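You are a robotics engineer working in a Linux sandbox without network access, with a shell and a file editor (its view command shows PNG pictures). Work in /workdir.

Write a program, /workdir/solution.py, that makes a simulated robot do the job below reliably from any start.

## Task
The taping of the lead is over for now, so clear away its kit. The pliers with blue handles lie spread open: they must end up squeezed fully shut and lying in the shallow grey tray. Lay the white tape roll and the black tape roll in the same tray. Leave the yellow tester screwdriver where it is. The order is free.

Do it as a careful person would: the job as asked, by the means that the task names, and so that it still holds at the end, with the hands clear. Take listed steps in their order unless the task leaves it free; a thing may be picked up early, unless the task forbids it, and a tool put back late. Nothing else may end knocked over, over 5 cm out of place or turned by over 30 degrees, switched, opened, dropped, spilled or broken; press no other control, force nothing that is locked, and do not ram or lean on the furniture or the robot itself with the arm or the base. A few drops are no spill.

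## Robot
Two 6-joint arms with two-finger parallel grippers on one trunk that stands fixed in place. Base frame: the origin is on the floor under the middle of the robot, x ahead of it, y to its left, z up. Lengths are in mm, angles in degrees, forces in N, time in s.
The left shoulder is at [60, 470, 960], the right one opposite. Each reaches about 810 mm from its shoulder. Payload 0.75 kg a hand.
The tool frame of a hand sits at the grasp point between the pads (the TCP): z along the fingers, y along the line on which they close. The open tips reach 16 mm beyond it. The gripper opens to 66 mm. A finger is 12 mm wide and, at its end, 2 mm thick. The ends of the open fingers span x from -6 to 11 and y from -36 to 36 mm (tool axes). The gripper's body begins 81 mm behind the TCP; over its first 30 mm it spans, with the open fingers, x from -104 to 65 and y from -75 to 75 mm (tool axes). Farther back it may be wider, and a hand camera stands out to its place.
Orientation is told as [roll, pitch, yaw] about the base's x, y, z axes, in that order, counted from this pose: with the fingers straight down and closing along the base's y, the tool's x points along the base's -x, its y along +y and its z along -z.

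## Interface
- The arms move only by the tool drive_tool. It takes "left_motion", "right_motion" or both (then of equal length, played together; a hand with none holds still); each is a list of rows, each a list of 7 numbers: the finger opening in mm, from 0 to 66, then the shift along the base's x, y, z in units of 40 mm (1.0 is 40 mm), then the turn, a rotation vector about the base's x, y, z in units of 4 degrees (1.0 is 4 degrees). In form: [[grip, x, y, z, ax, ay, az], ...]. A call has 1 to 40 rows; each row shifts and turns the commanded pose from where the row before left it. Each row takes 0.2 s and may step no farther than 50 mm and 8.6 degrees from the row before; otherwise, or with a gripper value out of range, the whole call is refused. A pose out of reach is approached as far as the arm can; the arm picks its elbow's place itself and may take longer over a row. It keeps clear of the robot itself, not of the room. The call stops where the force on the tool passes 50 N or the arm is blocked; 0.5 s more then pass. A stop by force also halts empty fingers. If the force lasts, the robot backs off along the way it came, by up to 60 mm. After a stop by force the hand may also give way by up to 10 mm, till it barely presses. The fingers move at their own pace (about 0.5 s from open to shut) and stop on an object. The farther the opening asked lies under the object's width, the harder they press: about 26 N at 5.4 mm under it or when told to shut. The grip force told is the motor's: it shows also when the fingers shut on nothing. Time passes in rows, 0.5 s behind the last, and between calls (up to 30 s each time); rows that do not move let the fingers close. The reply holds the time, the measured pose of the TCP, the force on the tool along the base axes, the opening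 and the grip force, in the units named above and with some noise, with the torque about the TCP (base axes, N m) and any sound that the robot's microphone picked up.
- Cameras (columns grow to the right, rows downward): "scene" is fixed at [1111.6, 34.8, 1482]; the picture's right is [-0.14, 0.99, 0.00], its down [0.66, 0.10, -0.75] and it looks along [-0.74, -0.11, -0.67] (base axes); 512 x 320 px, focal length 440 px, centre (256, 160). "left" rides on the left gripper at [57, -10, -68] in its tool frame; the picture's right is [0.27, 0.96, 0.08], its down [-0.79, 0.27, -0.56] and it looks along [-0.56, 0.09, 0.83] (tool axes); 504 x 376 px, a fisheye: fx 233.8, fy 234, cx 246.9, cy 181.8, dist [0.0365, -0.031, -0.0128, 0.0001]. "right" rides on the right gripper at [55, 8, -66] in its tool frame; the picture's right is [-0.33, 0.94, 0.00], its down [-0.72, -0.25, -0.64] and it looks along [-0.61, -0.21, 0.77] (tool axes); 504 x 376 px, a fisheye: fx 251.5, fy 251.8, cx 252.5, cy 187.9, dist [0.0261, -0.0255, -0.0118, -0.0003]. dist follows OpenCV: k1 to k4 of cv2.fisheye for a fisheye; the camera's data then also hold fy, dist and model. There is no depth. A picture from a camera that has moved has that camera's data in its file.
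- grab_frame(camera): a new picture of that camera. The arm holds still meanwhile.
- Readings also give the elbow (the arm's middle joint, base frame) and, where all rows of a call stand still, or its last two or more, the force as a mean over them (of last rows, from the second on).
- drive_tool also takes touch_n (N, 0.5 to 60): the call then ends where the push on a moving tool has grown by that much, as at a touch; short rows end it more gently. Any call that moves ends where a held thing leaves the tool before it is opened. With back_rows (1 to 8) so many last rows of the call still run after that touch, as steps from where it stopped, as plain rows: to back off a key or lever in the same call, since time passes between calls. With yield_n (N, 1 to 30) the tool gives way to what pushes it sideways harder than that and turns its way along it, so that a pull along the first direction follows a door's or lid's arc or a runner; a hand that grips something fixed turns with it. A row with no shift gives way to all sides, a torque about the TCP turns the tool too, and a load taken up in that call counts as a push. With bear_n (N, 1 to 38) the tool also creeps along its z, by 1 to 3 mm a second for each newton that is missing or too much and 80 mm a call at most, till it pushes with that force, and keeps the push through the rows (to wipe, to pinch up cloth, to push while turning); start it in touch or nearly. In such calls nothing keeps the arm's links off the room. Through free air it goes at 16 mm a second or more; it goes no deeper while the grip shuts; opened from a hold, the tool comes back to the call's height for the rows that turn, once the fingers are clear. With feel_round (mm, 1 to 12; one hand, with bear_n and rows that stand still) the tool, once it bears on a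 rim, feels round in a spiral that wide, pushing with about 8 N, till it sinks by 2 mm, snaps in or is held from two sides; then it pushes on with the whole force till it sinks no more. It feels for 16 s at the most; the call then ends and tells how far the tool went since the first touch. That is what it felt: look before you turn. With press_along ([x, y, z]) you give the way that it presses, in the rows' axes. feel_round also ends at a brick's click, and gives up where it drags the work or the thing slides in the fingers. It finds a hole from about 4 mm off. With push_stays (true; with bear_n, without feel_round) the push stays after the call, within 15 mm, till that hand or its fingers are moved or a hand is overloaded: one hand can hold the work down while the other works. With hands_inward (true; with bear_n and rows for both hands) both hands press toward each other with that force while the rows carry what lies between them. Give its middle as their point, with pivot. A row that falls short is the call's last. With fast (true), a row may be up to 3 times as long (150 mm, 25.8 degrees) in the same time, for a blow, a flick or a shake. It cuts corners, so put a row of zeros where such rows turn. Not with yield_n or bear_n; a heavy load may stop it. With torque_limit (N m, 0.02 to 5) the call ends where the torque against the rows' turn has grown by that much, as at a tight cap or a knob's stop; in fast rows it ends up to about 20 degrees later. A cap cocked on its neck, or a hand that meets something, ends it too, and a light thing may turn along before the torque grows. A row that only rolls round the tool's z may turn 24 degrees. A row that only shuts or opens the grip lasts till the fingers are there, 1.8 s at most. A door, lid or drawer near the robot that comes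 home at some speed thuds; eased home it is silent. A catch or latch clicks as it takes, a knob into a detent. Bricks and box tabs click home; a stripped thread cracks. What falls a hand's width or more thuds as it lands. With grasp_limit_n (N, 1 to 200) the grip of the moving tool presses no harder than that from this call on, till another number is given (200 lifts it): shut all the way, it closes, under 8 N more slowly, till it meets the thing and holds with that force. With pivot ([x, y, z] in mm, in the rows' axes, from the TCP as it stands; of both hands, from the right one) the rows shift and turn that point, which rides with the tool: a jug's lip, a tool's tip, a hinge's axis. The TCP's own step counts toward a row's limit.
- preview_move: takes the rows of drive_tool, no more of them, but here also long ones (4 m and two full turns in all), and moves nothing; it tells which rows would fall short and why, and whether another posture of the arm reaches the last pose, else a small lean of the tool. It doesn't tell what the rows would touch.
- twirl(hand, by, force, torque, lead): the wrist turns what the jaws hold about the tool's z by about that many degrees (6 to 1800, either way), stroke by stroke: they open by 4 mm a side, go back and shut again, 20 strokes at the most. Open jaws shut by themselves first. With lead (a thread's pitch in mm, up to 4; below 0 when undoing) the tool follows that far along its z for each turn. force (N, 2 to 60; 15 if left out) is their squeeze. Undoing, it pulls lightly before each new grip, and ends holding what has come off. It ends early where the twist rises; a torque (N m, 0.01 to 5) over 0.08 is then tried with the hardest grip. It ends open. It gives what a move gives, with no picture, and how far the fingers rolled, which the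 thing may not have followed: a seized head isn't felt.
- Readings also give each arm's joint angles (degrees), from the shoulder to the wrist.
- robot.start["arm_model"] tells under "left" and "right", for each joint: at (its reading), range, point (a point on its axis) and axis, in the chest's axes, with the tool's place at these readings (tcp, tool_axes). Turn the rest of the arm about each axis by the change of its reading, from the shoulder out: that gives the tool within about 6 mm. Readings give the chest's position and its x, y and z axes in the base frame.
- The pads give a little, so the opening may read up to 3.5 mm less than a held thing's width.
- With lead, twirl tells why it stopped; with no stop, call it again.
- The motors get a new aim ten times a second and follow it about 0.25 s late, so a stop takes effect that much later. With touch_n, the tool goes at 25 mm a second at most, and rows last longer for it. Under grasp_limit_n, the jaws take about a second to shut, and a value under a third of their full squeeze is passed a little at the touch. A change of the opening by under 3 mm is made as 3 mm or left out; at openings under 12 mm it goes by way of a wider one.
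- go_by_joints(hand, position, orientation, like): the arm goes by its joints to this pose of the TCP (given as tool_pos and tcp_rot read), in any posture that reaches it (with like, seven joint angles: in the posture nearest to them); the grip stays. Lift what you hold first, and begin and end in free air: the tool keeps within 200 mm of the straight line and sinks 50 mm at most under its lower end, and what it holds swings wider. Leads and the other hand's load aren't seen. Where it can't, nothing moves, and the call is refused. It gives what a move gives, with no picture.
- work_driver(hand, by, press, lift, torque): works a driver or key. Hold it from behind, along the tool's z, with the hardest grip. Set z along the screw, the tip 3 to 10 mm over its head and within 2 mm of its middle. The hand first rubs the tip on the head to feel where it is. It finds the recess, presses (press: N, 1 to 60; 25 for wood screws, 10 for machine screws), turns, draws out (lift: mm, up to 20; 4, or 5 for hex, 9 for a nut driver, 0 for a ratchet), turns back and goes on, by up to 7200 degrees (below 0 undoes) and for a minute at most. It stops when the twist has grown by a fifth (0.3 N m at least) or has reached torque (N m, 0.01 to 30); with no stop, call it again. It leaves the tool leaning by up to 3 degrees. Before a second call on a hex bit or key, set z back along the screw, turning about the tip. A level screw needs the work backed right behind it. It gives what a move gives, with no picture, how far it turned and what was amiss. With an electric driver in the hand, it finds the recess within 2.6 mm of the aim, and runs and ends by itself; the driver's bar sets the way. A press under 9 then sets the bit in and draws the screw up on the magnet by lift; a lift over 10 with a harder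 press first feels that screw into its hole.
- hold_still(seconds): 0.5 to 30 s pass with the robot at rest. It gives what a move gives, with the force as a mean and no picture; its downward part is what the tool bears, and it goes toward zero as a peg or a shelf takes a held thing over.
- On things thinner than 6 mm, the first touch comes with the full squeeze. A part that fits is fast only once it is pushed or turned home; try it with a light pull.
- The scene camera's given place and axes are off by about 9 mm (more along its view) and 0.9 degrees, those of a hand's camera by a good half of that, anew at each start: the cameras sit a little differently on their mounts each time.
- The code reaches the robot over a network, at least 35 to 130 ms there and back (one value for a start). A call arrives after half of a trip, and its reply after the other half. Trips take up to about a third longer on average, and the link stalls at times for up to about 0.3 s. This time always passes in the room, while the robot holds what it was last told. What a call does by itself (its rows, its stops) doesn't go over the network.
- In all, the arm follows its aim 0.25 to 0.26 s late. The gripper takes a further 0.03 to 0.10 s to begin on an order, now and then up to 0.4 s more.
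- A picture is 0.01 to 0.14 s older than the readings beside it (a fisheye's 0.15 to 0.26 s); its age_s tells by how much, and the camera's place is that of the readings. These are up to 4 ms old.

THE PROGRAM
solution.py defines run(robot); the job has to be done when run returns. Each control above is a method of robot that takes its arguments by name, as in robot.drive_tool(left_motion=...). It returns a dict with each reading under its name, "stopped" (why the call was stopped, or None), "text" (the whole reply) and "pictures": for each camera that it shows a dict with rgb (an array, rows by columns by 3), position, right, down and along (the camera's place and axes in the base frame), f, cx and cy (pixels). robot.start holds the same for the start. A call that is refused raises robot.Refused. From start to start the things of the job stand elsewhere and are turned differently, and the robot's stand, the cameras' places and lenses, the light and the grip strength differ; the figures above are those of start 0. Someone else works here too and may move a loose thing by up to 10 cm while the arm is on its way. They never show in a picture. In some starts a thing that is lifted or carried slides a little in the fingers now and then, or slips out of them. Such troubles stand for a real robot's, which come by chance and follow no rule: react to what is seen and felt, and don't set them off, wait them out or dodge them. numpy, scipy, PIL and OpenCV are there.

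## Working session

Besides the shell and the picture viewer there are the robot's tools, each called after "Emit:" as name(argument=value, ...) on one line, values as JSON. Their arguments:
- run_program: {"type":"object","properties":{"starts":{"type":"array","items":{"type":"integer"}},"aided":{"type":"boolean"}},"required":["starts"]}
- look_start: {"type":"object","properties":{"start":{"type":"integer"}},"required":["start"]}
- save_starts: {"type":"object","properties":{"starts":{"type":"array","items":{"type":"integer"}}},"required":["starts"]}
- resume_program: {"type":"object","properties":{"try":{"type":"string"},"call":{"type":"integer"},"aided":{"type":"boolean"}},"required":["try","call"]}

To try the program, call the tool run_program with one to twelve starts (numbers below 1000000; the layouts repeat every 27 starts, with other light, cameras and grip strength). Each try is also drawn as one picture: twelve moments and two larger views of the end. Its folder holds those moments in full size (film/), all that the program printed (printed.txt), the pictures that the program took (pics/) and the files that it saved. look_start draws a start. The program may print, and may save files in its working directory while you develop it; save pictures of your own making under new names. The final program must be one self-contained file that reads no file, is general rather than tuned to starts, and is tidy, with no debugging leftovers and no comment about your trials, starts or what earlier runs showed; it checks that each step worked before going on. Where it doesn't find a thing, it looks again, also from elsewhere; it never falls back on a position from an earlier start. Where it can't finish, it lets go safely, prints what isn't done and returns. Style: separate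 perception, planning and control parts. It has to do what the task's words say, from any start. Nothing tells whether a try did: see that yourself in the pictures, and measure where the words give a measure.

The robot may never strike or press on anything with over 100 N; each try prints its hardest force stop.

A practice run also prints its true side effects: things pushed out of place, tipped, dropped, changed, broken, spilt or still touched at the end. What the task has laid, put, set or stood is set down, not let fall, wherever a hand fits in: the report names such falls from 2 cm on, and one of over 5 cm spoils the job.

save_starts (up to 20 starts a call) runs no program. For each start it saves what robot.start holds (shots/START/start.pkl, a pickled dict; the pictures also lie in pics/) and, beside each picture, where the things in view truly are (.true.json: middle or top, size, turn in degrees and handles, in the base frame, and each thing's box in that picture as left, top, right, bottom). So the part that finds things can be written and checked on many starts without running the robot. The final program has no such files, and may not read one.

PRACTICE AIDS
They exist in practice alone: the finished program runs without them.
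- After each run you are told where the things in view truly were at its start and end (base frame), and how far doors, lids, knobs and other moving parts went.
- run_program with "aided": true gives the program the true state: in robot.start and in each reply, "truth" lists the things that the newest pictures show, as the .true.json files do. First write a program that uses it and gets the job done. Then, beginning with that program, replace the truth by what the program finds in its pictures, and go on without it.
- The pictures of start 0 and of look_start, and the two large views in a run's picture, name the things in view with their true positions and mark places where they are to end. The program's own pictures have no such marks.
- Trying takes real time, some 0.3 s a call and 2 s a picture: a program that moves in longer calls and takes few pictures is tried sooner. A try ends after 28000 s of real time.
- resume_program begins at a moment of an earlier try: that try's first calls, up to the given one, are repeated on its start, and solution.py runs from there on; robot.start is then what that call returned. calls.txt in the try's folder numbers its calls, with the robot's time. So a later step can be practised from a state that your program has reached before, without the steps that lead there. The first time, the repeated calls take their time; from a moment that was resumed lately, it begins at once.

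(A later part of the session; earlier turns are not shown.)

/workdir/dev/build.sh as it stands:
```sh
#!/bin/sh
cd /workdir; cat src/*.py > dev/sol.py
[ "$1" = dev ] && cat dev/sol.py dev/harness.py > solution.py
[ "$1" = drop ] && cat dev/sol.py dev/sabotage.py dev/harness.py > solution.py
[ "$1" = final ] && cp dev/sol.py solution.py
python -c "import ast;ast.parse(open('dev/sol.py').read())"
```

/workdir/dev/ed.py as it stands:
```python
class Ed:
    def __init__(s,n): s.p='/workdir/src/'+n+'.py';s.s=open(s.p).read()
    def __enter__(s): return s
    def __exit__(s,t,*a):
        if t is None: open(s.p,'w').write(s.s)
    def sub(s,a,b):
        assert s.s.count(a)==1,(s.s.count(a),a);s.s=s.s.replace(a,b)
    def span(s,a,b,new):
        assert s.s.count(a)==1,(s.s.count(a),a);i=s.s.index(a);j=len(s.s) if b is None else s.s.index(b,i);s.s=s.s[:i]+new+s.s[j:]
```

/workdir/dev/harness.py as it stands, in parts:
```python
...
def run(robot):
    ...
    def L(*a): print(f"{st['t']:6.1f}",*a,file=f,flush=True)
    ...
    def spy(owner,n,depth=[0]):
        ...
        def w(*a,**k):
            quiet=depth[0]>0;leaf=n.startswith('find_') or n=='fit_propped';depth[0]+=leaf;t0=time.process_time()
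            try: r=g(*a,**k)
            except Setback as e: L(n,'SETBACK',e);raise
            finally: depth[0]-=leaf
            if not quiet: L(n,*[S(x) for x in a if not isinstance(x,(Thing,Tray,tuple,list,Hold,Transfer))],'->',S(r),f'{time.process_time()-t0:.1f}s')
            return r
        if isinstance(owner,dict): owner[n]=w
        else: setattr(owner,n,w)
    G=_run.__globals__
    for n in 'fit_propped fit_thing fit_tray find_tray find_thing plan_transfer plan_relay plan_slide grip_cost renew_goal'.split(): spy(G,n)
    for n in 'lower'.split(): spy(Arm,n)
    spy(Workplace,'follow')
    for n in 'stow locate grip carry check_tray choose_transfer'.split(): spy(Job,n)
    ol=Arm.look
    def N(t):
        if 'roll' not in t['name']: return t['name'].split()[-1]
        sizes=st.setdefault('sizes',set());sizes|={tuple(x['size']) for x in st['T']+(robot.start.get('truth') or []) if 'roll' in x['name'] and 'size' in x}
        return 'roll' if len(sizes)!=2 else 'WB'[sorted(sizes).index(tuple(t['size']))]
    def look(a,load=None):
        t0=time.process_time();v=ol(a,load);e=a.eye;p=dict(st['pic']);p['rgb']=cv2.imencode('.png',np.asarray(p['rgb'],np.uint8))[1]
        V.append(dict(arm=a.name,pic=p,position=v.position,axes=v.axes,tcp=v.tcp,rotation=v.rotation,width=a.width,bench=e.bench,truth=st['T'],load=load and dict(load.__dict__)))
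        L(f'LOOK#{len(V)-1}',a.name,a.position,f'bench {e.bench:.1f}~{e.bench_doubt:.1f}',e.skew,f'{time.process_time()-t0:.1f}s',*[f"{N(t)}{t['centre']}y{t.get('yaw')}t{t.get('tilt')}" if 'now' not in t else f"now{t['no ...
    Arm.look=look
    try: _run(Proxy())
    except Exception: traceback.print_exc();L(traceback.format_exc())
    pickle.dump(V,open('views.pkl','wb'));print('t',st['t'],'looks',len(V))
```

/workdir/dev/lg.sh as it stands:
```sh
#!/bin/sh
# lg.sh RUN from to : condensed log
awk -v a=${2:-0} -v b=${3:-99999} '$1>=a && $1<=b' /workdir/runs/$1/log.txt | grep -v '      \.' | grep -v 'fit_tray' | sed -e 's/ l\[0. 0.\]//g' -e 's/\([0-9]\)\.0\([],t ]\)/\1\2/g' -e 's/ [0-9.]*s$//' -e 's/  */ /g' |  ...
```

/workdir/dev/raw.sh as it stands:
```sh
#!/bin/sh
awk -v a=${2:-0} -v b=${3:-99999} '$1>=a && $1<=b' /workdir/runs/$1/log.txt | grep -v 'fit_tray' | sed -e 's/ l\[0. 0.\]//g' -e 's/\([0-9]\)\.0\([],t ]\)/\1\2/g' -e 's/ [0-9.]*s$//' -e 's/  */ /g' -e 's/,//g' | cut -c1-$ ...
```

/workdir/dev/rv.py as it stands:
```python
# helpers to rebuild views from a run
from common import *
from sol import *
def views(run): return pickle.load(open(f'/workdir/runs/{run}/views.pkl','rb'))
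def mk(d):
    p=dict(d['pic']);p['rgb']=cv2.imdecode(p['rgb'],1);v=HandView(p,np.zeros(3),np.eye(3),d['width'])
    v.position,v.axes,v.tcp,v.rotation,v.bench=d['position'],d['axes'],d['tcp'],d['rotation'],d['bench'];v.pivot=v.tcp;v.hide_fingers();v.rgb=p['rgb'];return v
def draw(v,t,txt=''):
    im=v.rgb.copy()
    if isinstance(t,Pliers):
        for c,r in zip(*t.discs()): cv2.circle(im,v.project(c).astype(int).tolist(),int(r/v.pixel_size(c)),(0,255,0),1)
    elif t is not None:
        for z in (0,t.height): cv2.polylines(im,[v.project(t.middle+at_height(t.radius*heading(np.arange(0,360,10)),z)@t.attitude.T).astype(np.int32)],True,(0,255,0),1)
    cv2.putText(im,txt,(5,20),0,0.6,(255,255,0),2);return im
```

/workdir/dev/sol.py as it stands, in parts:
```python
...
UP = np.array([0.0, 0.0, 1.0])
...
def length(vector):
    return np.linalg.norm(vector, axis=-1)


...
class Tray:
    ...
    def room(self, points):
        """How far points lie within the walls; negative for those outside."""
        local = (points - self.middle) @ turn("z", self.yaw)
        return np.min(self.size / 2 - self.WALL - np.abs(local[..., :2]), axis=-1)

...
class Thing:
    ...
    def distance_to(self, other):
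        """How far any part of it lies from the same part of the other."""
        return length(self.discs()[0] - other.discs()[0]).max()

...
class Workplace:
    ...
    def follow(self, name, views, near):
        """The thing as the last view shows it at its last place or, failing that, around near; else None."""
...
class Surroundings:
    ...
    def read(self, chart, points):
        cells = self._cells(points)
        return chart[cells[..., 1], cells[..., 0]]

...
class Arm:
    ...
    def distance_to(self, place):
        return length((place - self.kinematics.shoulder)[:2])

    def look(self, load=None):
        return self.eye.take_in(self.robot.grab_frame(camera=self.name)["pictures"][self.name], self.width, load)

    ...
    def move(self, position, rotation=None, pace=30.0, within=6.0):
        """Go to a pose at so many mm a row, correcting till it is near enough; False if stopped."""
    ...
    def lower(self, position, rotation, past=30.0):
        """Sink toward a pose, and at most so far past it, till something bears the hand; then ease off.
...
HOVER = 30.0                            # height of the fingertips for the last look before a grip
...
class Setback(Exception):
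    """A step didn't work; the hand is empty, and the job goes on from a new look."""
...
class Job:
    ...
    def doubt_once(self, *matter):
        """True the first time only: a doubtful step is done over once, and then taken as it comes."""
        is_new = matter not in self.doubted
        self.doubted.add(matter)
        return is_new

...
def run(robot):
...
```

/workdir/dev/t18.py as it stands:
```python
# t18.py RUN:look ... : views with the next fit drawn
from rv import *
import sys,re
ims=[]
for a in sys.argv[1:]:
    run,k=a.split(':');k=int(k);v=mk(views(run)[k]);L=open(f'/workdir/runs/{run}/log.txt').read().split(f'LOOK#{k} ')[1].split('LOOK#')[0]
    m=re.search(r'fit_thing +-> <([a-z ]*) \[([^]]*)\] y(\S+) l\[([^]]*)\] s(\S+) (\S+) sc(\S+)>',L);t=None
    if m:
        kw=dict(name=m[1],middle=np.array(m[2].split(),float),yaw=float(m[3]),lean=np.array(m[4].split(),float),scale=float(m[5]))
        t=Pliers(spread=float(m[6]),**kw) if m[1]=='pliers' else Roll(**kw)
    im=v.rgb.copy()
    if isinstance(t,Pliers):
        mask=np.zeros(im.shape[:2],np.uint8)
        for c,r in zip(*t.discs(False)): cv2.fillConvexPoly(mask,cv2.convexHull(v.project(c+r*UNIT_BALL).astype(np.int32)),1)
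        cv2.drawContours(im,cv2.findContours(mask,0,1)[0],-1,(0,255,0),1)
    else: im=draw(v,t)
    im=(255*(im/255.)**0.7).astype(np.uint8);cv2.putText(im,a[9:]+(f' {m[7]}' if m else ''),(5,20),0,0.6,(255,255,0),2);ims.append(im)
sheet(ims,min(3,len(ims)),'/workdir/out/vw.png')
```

Emit:
run_program(starts=[42,50], aided=true)

```text
start 42: the program ran to its end; ended at 246 s after 194 calls; force stops 0; side effects: none; picture: runs/018_start42/film.png
truly, at the start (base frame, mm): pliers handle middle [651.0, 379.0, 767.0], turned to 25.0 degrees (shut 0.0, open 32.0); combination pliers middle [696.0, 361.0, 768.0], turned 63.0 degrees; bench tray top [551.0, 563.0, 763.0], turned -57.0 degrees; insulating tape roll middle [399.0, 647.0, 769.0], turned 137.0 degrees; insulating tape roll middle [491.0, 815.0, 769.0], turned 152.0 degrees; bench tray middle [551.0, 563.0, 771.0], turned -57.0 degrees
truly, at the end (base frame, mm): pliers handle middle [551.0, 577.0, 770.0], turned to 0.0 degrees (shut 0.0, open 32.0); combination pliers middle [540.0, 556.0, 771.0], turned -9.0 degrees; bench tray top [551.0, 566.0, 763.0], turned -57.0 degrees; insulating tape roll middle [510.0, 503.0, 772.0], turned 70.0 degrees; insulating tape roll middle [587.0, 639.0, 772.0], turned 171.0 degrees; bench tray middle [551.0, 566.0, 771.0], turned -57.0 degrees
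truly, parts that move: pliers handle turns from 0 (shut) to 32 (open) degrees: 25 at the start, -0 to 25 on the way, 0 at the end; top parts chest drawer slides from 0 (shut) to 474 (open) mm: 0 at the start, 0 to 0 on the way, 0 at the end; second parts chest drawer slides from 0 (shut) to 474 (open) mm: 0 at the start, 0 to 0 on the way, 0 at the end; socket one switch turns from -22 (shut) to 22 (open) degrees: -22 at the start, -22 to -22 on the way, -22 at the end; socket two switch turns from -22 (shut) to 22 (open) degrees: -22 at the start, -22 to -22 on the way, -22 at the end; bulb holder switch turns from -22 (shut) to 22 (open) degrees: -22 at the start, -22 to -22 on the way, -22 at the end; third parts chest drawer slides from 0 (shut) to 474 (open) mm: 0 at the start, 0 to 0 on the way, 0 at the end
The shut pliers and both rolls lie in the tray.
t 246.3 looks 34

start 50: the program ran to its end; ended at 298 s after 206 calls; force stops 0; side effects: none; picture: runs/018_start50/film.png
truly, at the start (base frame, mm): pliers handle middle [355.0, -293.0, 774.0], turned to 25.0 degrees (shut 0.0, open 32.0); combination pliers middle [310.0, -314.0, 774.0], turned -70.0 degrees; bench tray top [536.0, -34.0, 769.0], turned 82.0 degrees; insulating tape roll middle [325.0, 106.0, 775.0], turned -66.0 degrees; insulating tape roll middle [408.0, 268.0, 775.0], turned -135.0 degrees; bench tray middle [536.0, -34.0, 778.0], turned 82.0 degrees; light bulb middle [702.0, 162.0, 795.0], turned -129.0 degrees; hand lamp holder middle [748.0, 118.0, 787.0], turned -129.0 degrees
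truly, at the end (base frame, mm): pliers handle middle [529.0, -53.0, 777.0], turned to 0.0 degrees (shut 0.0, open 32.0); combination pliers middle [528.0, -77.0, 777.0], turned 17.0 degrees; bench tray top [536.0, -34.0, 769.0], turned 82.0 degrees; insulating tape roll middle [462.0, -23.0, 778.0], turned 90.0 degrees; insulating tape roll middle [500.0, 27.0, 778.0], turned -47.0 degrees; battery tester slider middle [459.0, 662.0, 793.0], slid to -0.0 (shut 0.0, open 13.0); battery tester middle [488.0, 695.0, 779.0], turned -95.0 degrees; socket one switch middle [652.0, 369.0, 835.0], turned to -22.0 degrees (shut -22.0, open 22.0)
truly, parts that move: pliers handle turns from 0 (shut) to 32 (open) degrees: 25 at the start, -0 to 25.2 on the way, 0 at the end; battery tester slider slides from 0 (shut) to 13 (open) mm: -0 at the start, -0 to -0 on the way, -0 at the end; socket one switch turns from -22 (shut) to 22 (open) degrees: -22 at the start, -22 to -22 on the way, -22 at the end; socket two switch turns from -22 (shut) to 22 (open) degrees: -22 at the start, -22 to -22 on the way, -22 at the end; bulb holder switch turns from -22 (shut) to 22 (open) degrees: -22 at the start, -22 to -22 on the way, -22 at the end; top parts chest drawer slides from 0 (shut) to 485 (open) mm: 0 at the start, 0 to 0 on the way, 0 at the end; second parts chest drawer slides from 0 (shut) to 485 (open) mm: 0 at the start, 0 to 0 on the way, 0 at the end
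pliers: the fingers didn't come to rest beside it
The shut pliers and both rolls lie in the tray.
t 298.2 looks 40
```

```bash
cd /workdir/dev && export OMP_NUM_THREADS=1 OPENBLAS_NUM_THREADS=1 && python sm.py '018_*'; W=150 ./lg.sh 018_start50 37 49;  W=170 ./lg.sh 018_start42 23 75 | grep -v find_thing; python t18.py 018_start50:5 018_start50:6 018_start42:4 018_start42:5 018_start42:6 018_start42:7
```

```text
018_start42 [23s Pl c22.3 p-20 slide t-40] L1.4 L8.4 [61s Pl c2.1 p-20] L1.3 L-0.1 [128s Wl c0.2 p0] L0.2 L-0.4 TRAY+4#23 [190s Bl c0.1 p0] L0.1 L4.1
018_start50 [23s Pr c6.4 p-10] L10.9 **47s#6 the fingers didn't come to r** [57s Pr c11.7 p-5] L-1.3 L5.8 [128s Wl c6.2 p-20] L0.8 L-7.6 [225s Bl c2.5 p20] L1.3 L-2.1
 38.9 LOOK#5 right [ 320.2 -292.4 816.2] bench 767.5~1.8 [ 0.5 -1.2 1. ] 0.4s now25 pliers[310, -314, 774]y-70t0 W[325, 106, 775]y-66t0 B[408, 268, 77
 38.9 fit_thing -> <pliers [ 322.2 -297.1 767.5] y303.2 s1.063 26 sc0.96>
 38.9 follow pliers [ 322. -296.2 768.5] -> <pliers [ 322.2 -297.1 767.5] y303.2 s1.063 26 sc1.08>
 47.4 lower right [ 322.8 -297.8 784.6] -> 10.9
 47.4 LOOK#6 right [ 321.8 -295. 795.5] bench 767.7~1.4 [ 0.5 -1. 1. ] 0.4s now25.2 pliers[309, -314, 775]y-70t6 W[325, 106, 775]y-66t0 B[408, 268, 77
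 47.4 fit_thing -> <pliers [ 322.6 -299.7 767.7] y302.6 s1.061 26 sc0.93>
 47.4 follow pliers [ 322.2 -297.1 767.5] -> <pliers [ 322.6 -299.7 767.7] y302.6 s1.061 26 sc1.05>
 47.4 grip SETBACK the fingers didn't come to rest beside it
 47.4 stow SETBACK the fingers didn't come to rest beside it
 23.4 LOOK#3 left [624.7 394.8 928.3] bench 758.9~4 [-0.3 0.3 3.5] 0.4s now25 pliers[696, 361, 768]y63t0 W[399, 647, 769]y137t0 B[491, 815, 769]y152t0 tray[551, 563, 771]
 23.4 fit_thing -> <pliers [672.8 354.5 758.9] y75.7 s1.059 24.5 sc0.98>
 23.4 follow pliers [672.6 354. 760.1] -> <pliers [672.8 354.5 758.9] y75.7 s1.059 24.5 sc1.10>
 23.4 locate pliers -> left
 23.4 grip_cost left -> inf
 23.4 grip_cost right -> inf
 23.4 grip_cost left -> 1.8
 23.4 plan_slide left -> <plan 22.3 left <hold [-51.5 0.6 17.7] [-40. 0. -20.]> py76 <pliers [670. 402.3 758.9] y375.7 s1.059 0 sc1.10> slide>
 23.4 choose_transfer left pliers -> <plan 22.3 left <hold [-51.5 0.6 17.7] [-40. 0. -20.]> py76 <pliers [670. 402.3 758.9] y375.7 s1.059 0 sc1.10> slide>
 29.4 LOOK#4 left [649.6 297.7 856.8] bench 759.0~2.5 [-0.6 -0.7 3.6] 0.3s now25 pliers[696, 361, 768]y63t0 W[399, 647, 769]y137t0 B[491, 815, 769]y152t0 tray[551, 563, 7
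 29.4 fit_thing -> <pliers [674.2 356.8 759. ] y75.8 s1.046 25.6 sc0.95>
 29.4 follow pliers [672.8 354.5 758.9] -> <pliers [674.2 356.8 759. ] y75.8 s1.046 25.6 sc1.07>
 31.6 LOOK#5 left [652.2 300.2 806.6] bench 759.1~1.6 [-0.6 -0.8 3.6] 0.4s now25 pliers[696, 361, 768]y63t0 W[399, 647, 769]y137t0 B[491, 815, 769]y152t0 tray[551, 563, 7
 31.6 fit_thing -> <pliers [674.2 357. 759.1] y75.7 s1.043 25.6 sc0.88>
 31.6 follow pliers [674.2 356.8 759. ] -> <pliers [674.2 357. 759.1] y75.7 s1.043 25.6 sc1.00>
 41.3 lower left [661. 307.2 776.7] -> 1.4
 51.1 lower left [620.4 387.9 770. ] -> 8.4
 54.5 stow pliers -> None
 58.8 LOOK#6 left [583.4 383.9 989. ] bench 759.6~5.2 [ 0. -0.2 3.5] 0.4s now0 pliers[692, 396, 768]y16t0 W[399, 647, 769]y137t0 B[491, 815, 769]y152t0 tray[551, 563, 771
 58.8 fit_thing -> <pliers [677.1 400.2 759.6] y375.7 s1.043 0.3 sc0.98>
 58.8 follow pliers [670. 402.3 758.9] -> <pliers [677.1 400.2 759.6] y375.7 s1.043 0.3 sc0.98>
 61.4 LOOK#7 left [627.5 437.6 928.6] bench 759.2~4 [-0.2 -0. 3.4] 0.4s now0 pliers[692, 396, 768]y16t0 W[399, 647, 769]y137t0 B[491, 815, 769]y152t0 tray[551, 563, 771]y
 61.4 fit_thing -> <pliers [677.2 399.8 759.2] y375.8 s1.051 0.2 sc0.98>
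 61.4 follow pliers [677.1 400.2 759.6] -> <pliers [677.2 399.8 759.2] y375.8 s1.051 0.2 sc1.10>
 61.4 locate pliers -> left
 61.4 grip_cost left -> 1.9
 61.4 grip_cost right -> inf
 61.4 grip_cost left -> 1
 61.4 plan_slide left -> <plan 3 left <hold [-48.7 0. 16.6] [-0. 0. -5.]> py376 <pliers [655.5 410.3 759.2] y375.8 s1.051 0 sc1.10> slide>
 61.4 plan_transfer left -> <plan 2.1 left <hold [ 7.4 0. 17.7] [ -0. 0. -20.]> py376 <pliers [523.8 566.6 762.2] y-6.8 s1.051 0 sc1.10> to tray>
 61.4 plan_transfer right -> <plan inf right None py0 None to tray>
 61.4 choose_transfer left pliers -> <plan 2.1 left <hold [ 7.4 0. 17.7] [ -0. 0. -20.]> py376 <pliers [523.8 566.6 762.2] y-6.8 s1.051 0 sc1.10> to tray>
 68.6 LOOK#8 left [671.9 399.1 857.1] bench 758.9~2.5 [-0.8 -0.3 3.5] 0.4s now0 pliers[692, 396, 768]y16t0 W[399, 647, 769]y137t0 B[491, 815, 769]y152t0 tray[551, 563, 77
 68.6 fit_thing -> <pliers [677. 401. 758.9] y375.8 s1.045 0.4 sc0.97>
 68.6 follow pliers [677.2 399.8 759.2] -> <pliers [677. 401. 758.9] y375.8 s1.045 0.4 sc1.09>
 70.9 LOOK#9 left [674. 400.9 806.4] bench 759.7~1.6 [-0.9 -0.4 3.5] 0.3s now0 pliers[692, 396, 768]y16t0 W[399, 647, 769]y137t0 B[491, 815, 769]y152t0 tray[551, 563, 771
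 70.9 fit_thing -> <pliers [677.2 401.1 759.7] y375.7 s1.022 1 sc0.93>
 70.9 follow pliers [677. 401. 758.9] -> <pliers [677.2 401.1 759.7] y375.7 s1.022 1 sc1.05>
```

View /workdir/out/vw.png

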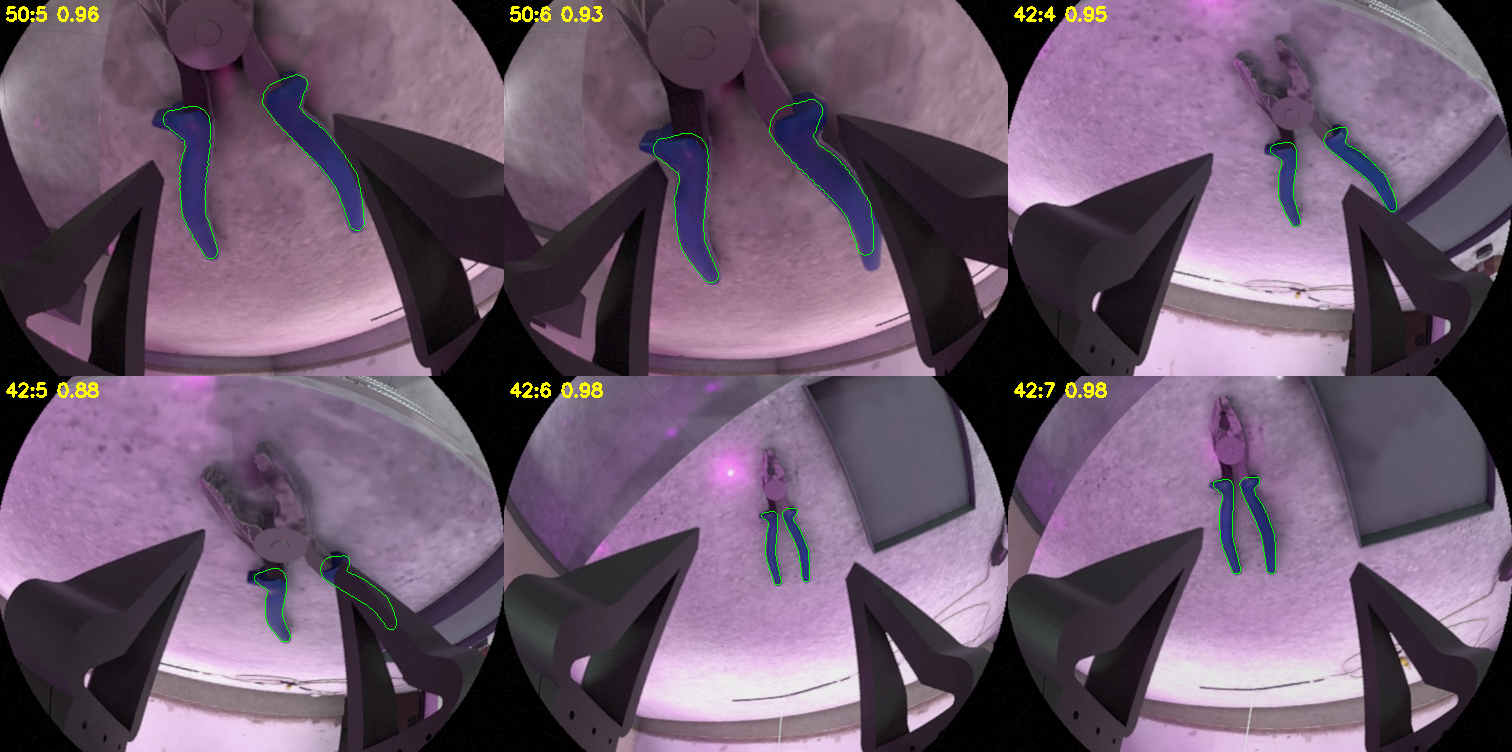

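```bash
cd /workdir/dev && cat > e37.py <<'EOF'
from ed import Ed
with Ed('g_job') as e:
    e.span('    def reach_for(self','    def doubt_once','''    @staticmethod
    def hover(arm, pose, height, within):
        """Stand over a pose. The last stretch down runs along the fingers, which then sweep the least room."""
        position, rotation = pose
        above = position + HOVER * rotation[:, 2] / rotation[2, 2] + (height - HOVER) * UP
        if not arm.move(above, rotation, pace=20.0 + within / 2, within=within):
            raise Setback("the arm was stopped on its way")

    def aim(self, plan, planned):
        """Look at the thing from close by; returns the pose in which the hand is to grip it."""
        arm, name = plan.arm, planned.name
        seen = self.workplace.follow(name, [arm.eye.views[-1], arm.look()], planned.middle)
        thing = self.workplace.things[name]
        if thing.distance_to(planned) > 25.0 or not seen and self.doubt_once(name, "close look"):
            raise Setback("no longer where it was seen")
        return plan.hold.pose(thing.middle, plan.pick_yaw + thing.yaw - planned.yaw, planned.lean)

    def reach_for(self, plan, name):
        """Bring the open fingers down beside the thing, with an eye on it; returns how far short they rest."""
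        arm, thing = plan.arm, self.workplace.things[name]
        pose = plan.hold.pose(thing.middle, plan.pick_yaw, thing.lean)
        arm.opening = plan.opening
        self.hover(arm, pose, arm.position[2] - pose[0][2], 20.0)
        for height, within in [(80.0, 8.0)] + 3 * [(HOVER, 1.5)]:
            self.hover(arm, pose, height, within)
            pose = self.aim(plan, thing)
            if height == HOVER and length(np.cross(pose[0] - arm.position, pose[1][:, 2])) < 2.0:
                break
        for _ in range(2):
            above = arm.lower(*pose, past=4.0 if thing.propped else 30.0)
            if above < thing.height / 2:
                return above
            pose = self.aim(plan, thing)
            self.hover(arm, pose, HOVER, 1.5)
        raise Setback("the fingers didn't come to rest beside it")

''')
    e.span('def run(robot):',None,'''def run(robot):
    job = Job(robot)
    for stage in (job.work, job.wind_up):
        try:
            stage()
        except Exception as trouble:    # whatever ends the work, the hands have to let go and come clear
            print(f"Can't go on: {trouble!r}")
    left_over = job.left_over()
    print("Not done: " + ", ".join(left_over) if left_over else "The shut pliers and both rolls lie in the tray.")
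''')
with Ed('d_things') as e:
    e.sub('(0.0, 22.0), (8.0, 0.0)','(0.0, 22.0), (8.0, 2.0)')
EOF
python e37.py; W=150 ./raw.sh 018_start42 160 182; grep -c . /dev/null; python sm.py '01[0-6]_*' | grep -o "Pl[^]]*\] L[0-9.-]*\|Pr[^]]*\] L[0-9.-]*" | sed 's/.*L//' | sort -n | tr '\n' ' '
```

```text
 161.3 . l 2 [513.8 501.6 814.6] [-0.6 0.1 30.1] [-13.4 -0.2 1.3] 48.1 
 161.3 carry -> <plan 0.2 left <hold [ 1.9 -0.2 16.2] [ 0.5 0.1 -0.1]> py100 <white roll [511.8 501.2 763.2] y33 s0.999 0 sc1.05> to tray>
 162.1 . l 1 [515.4 501.6 813] [-0.8 -0.2 30.1] [4.4 1.1 5] 48.1 
 162.9 . l 1 [514.4 501.4 806.5] [-0.6 0.2 29.9] [3.9 0 4.9] 48.1 
 163.7 . l 1 [514.1 501.7 803.6] [-0.6 0.1 29.9] [3.5 0.9 5.7] 48.1 
 164.5 . l 1 [514.4 501.8 800.8] [-0.6 0 30.3] [3.7 0.7 5.7] 48.1 
 165.3 . l 1 [514.5 501.9 797] [-0.6 0 30.5] [4 0.5 4.7] 48.1 
 166.1 . l 1 [513.1 502 792.9] [-0.4 0.4 30.3] [1.1 0.9 5.2] 48.1 
 166.8 . l 1 [513.7 502.4 790.3] [-0.4 -0.1 30.1] [4.2 1.4 4.4] 48.1 
 167.6 . l 1 [514.3 501.9 787.5] [-0.4 -0.2 30] [3.9 1.1 4.5] 48.1 
 168.4 . l 1 [513.7 501.6 784.6] [-0.4 -0.2 30] [3.3 1.2 5.9] 48.1 
 169.1 . l 1 [513.2 501.8 782] [-0.4 -0.3 30] [5.4 0.3 4.9] 48.1 
 169.9 . l 1 [513.1 501.7 779.2] [-0.4 -0.2 30] [2.4 1.2 6.3] 48.1 
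 170.7 . l 1 [513.5 501.8 779] [-0.5 -0.4 30] [7.4 0.1 8] 48.1 
 171.4 . l 1 [513.6 501.8 779] [-0.5 -0.4 30] [3 1.4 11.7] 48.1 
 172.2 . l 1 [513.6 501.8 779] [-0.5 -0.4 30] [-1.3 0.5 4.9] 48.1 
 172.2 lower left [513.5 502.1 779.4] -> -0.4
 173.6 . l 3 [513.8 501 779.4] [-0.6 -0.3 30] [0 0.1 4.4] 57.8 
 175.8 . l 8 [514.8 501.5 820.6] [-0.5 -0.3 29.9] [-2.1 -0.6 -8.5] 58 
 177.8 . l 7 [515.7 501.3 881] [-0.6 -0.4 29.8] [0.3 -0.3 -9.1] 58 
 179.9 . l 8 [538.1 514.1 928.3] [-1.4 0.3 2] [-19.7 -2.7 -3.4] 65.9 
 179.9 LOOK#23 left [538.1 514.1 928.3] bench 759.4~4.2 [0.7 0.2 3.4] 0.3s now-0 pliers[540 556 771]y-9t0 W[510 503 772]y70t0 B[491 815 769]y152t0 tra
 182 . l 5 [528.5 576.4 930.2] [-0.6 -0.6 9.1] [20.2 4 -0.3] 65.9 
 182 LOOK#24 left [528.5 576.4 930.2] bench 758.8~4.2 [0.3 0.1 3.5] 0.4s now-0 pliers[540 556 771]y-9t0 W[510 503 772]y70t0 B[491 815 769]y152t0 tray[
 182 fit_thing -> <pliers [526.7 567. 761.8] y-9.4 s1.072 -0.3 sc0.97>
 182 fit_propped 32.6 -> <pliers [526.3 566.4 765.1] y-9.1 l[-0.4 1. ] s1.059 -0.2 sc0.97>
 182 follow pliers [548.5 565.1 758.8] -> <pliers [526.7 567. 761.8] y-9.4 s1.072 -0.3 sc1.09>
 182 fit_thing -> <white roll [509.8 502.6 761.8] y0 s1.001 0 sc0.98>
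 182 follow white roll [548.5 565.1 758.8] -> <white roll [509.8 502.6 761.8] y0 s1.001 0 sc0.98>
 182 check_tray left -> None
 182 stow white roll -> None
 182 find_thing black roll [548.5 565.1 758.8] 520 -> (<black roll [487. 812.6 758.8] y0 s0.936 0 sc0.69> <black roll [395.7 642.8 758.8] y0 s1.029 0 
0
-6.9 -1.8 -1.5 -1.3 -1.3 -1.0 -0.9 -0.9 -0.9 -0.8 -0.8 -0.7 -0.7 -0.5 -0.5 -0.3 -0.2 -0.2 -0.2 -0.2 -0.2 -0.0 0.0 0.0 0.1 0.1 0.2 0.2 0.2 0.2 0.3 0.3 0.4 0.5 0.5 0.5 0.6 0.6 0.6 0.7 0.7 0.7 0.7 0.8 0.8 0.9 1.0 1.0 1.1 1.1 1.1 1.2 1.3 1.4 1.4 1.5 1.6 1.7 1.7 1.8 1.9 1.9 2.1 2.4 2.4 2.5 3.0 4.9 5.4 5.5 6.2 10.6 10.9 10.9 12.2 14.1 
```

```bash
cd /workdir/dev && grep -E "LOOK#(19|2[0-4])" ../runs/018_start42/log.txt | sed 's/bench.*pliers/ /' ; grep -E "fit_tray" ../runs/018_start42/log.txt | awk '$1>145 && $1<183'; grep -A1 "LOOK#2[12]" ../runs/018_start42/log.txt | head -0; export OMP_NUM_THREADS=1; python t18.py 018_start42:20 018_start42:21 018_start42:22 018_start42:23; W=150 ./raw.sh 018_start42 150 161.2
```

```text
 138.2 LOOK#19 left [397.5 650.4 804.6]  [542.0, 554.0, 771.0]y-9.0t0 W[399.0, 647.0, 769.0]y137.0t0 B[491.0, 815.0, 769.0]y152.0t0 tray[553.0, 563.0, 771.0]y-57.0t0
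 151.1 LOOK#20 left [399.8 649.5 814.1]  [542.0, 554.0, 771.0]y-9.0t0 W[400.0, 648.0, 807.0]y138.0t0 B[491.0, 815.0, 769.0]y152.0t0 tray[553.0, 563.0, 771.0]y-57.0t0
 155.4 LOOK#21 left [462.1 586.4 811.3]  [542.0, 554.0, 771.0]y-9.0t0 W[462.0, 585.0, 804.0]y104.0t0 B[491.0, 815.0, 769.0]y152.0t0 tray[553.0, 563.0, 771.0]y-57.0t0
 159.8 LOOK#22 left [513.5 501.8 814. ]  [542.0, 554.0, 771.0]y-9.0t0 W[512.0, 501.0, 807.0]y71.0t1 B[491.0, 815.0, 769.0]y152.0t0 tray[553.0, 563.0, 771.0]y-57.0t0
 179.9 LOOK#23 left [538.1 514.1 928.3]  [540.0, 556.0, 771.0]y-9.0t0 W[510.0, 503.0, 772.0]y70.0t0 B[491.0, 815.0, 769.0]y152.0t0 tray[551.0, 566.0, 771.0]y-57.0t0
 182.0 LOOK#24 left [528.5 576.4 930.2]  [540.0, 556.0, 771.0]y-9.0t0 W[510.0, 503.0, 772.0]y70.0t0 B[491.0, 815.0, 769.0]y152.0t0 tray[551.0, 566.0, 771.0]y-57.0t0
 151.1 fit_tray -> <tray [551.  561.5 759.6] y33.0 [239.6 202.3] sc0.00 n1> 0.1s
 155.4 fit_tray -> <tray [551.2 561.5 760.2] y33.2 [239.6 202.3] sc0.51 n2> 0.1s
 159.8 fit_tray -> <tray [550.8 562.3 760.2] y33.0 [239.6 202.3] sc0.76 n4> 0.1s
 179.9 fit_tray -> <tray [548.5 565.2 759.4] y32.5 [239.6 202.3] sc0.86 n4> 0.1s
 182.0 fit_tray -> <tray [548.5 565.1 758.8] y32.6 [239.6 202.3] sc0.81 n4> 0.1s
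 151.1 . l 6 [399.8 649.5 814.1] [-0.4 0.5 97.6] [-2.1 -0.2 -9.1] 48.1 
 151.1 LOOK#20 left [399.8 649.5 814.1] bench 759.6~2.1 [0.6 0.5 3.2] 0.4s now0 pliers[542 554 771]y-9t0 W[400 648 807]y138t0 B[491 815 769]y152t0 tra
 151.1 renew_goal left -> <white roll [512.1 503.9 762.6] y33.1 s0.999 0 sc1.05>
 155.4 . l 16 [462.1 586.4 811.3] [-0.7 0.3 63.8] [-7.7 -0.7 3.4] 48.1 
 155.4 LOOK#21 left [462.1 586.4 811.3] bench 760.2~2.1 [0.6 0.3 3.3] 0.4s now0 pliers[542 554 771]y-9t0 W[462 585 804]y104t0 B[491 815 769]y152t0 tra
 155.4 find_tray [551.1 565. 760.2] 150 [239.6 202.3] -> None
 155.4 renew_goal left -> <white roll [512.4 500.3 763.2] y33.2 s0.999 0 sc1.05>
 159.8 . l 16 [513.5 501.8 814] [-0.9 -0.2 30.9] [-15.7 -1.1 2.8] 48.1 
 159.8 LOOK#22 left [513.5 501.8 814. ] bench 760.2~5.2 [0.6 0.3 3.3] 0.3s now0 pliers[542 554 771]y-9t0 W[512 501 807]y71t1 B[491 815 769]y152t0 tray
 159.8 renew_goal left -> <white roll [511.8 501.2 763.2] y33 s0.999 0 sc1.05>
```

View /workdir/out/vw.png

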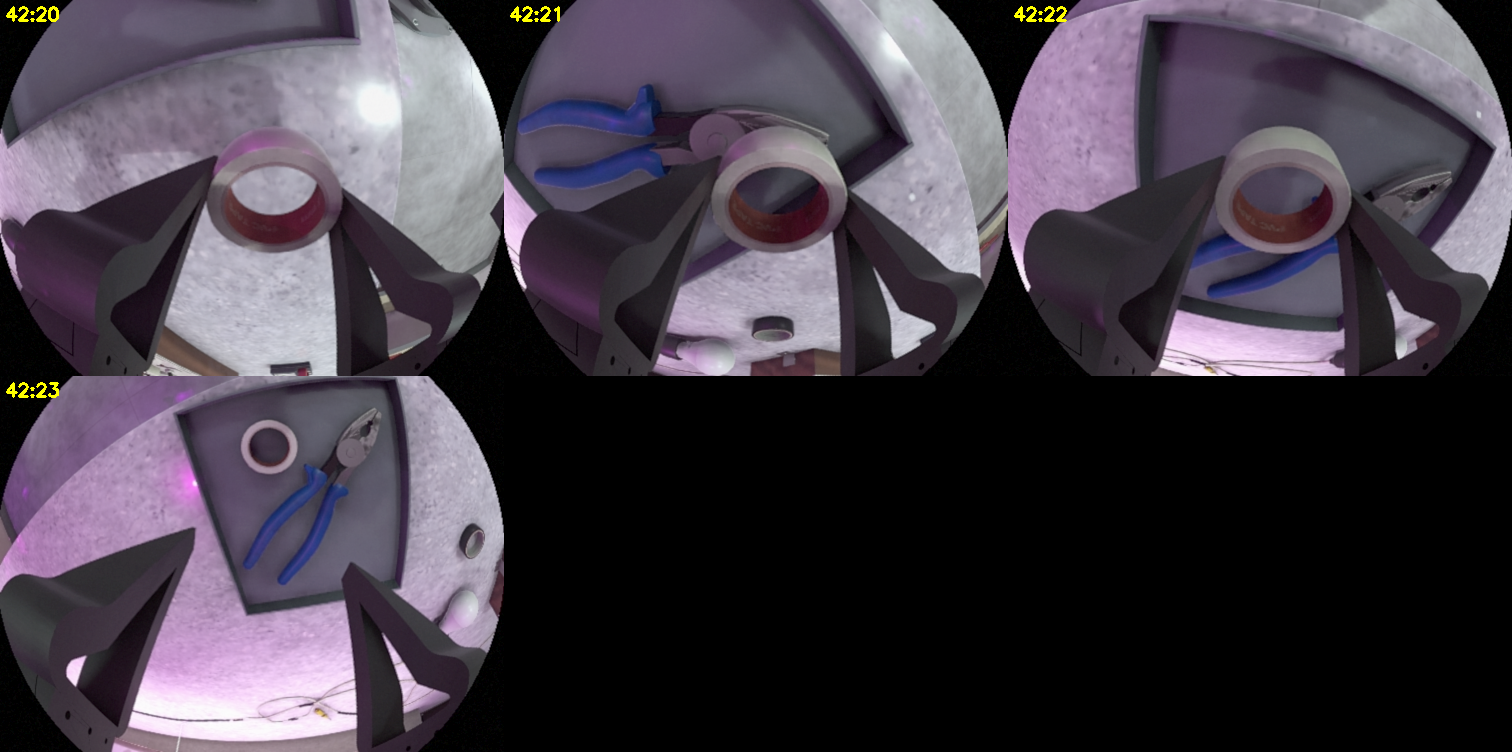

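```bash
cd /workdir/dev && python - <<'EOF'
s=open('harness.py').read()
s=s.replace("""            finally: depth[0]-=leaf""","""            except Exception:
                if n in('work','wind_up'): L(traceback.format_exc())
                raise
            finally: depth[0]-=leaf""").replace("'stow locate grip carry","'work wind_up stow locate grip carry")
open('harness.py','w').write(s)
EOF
./build.sh dev
```

```text
(no output)
```

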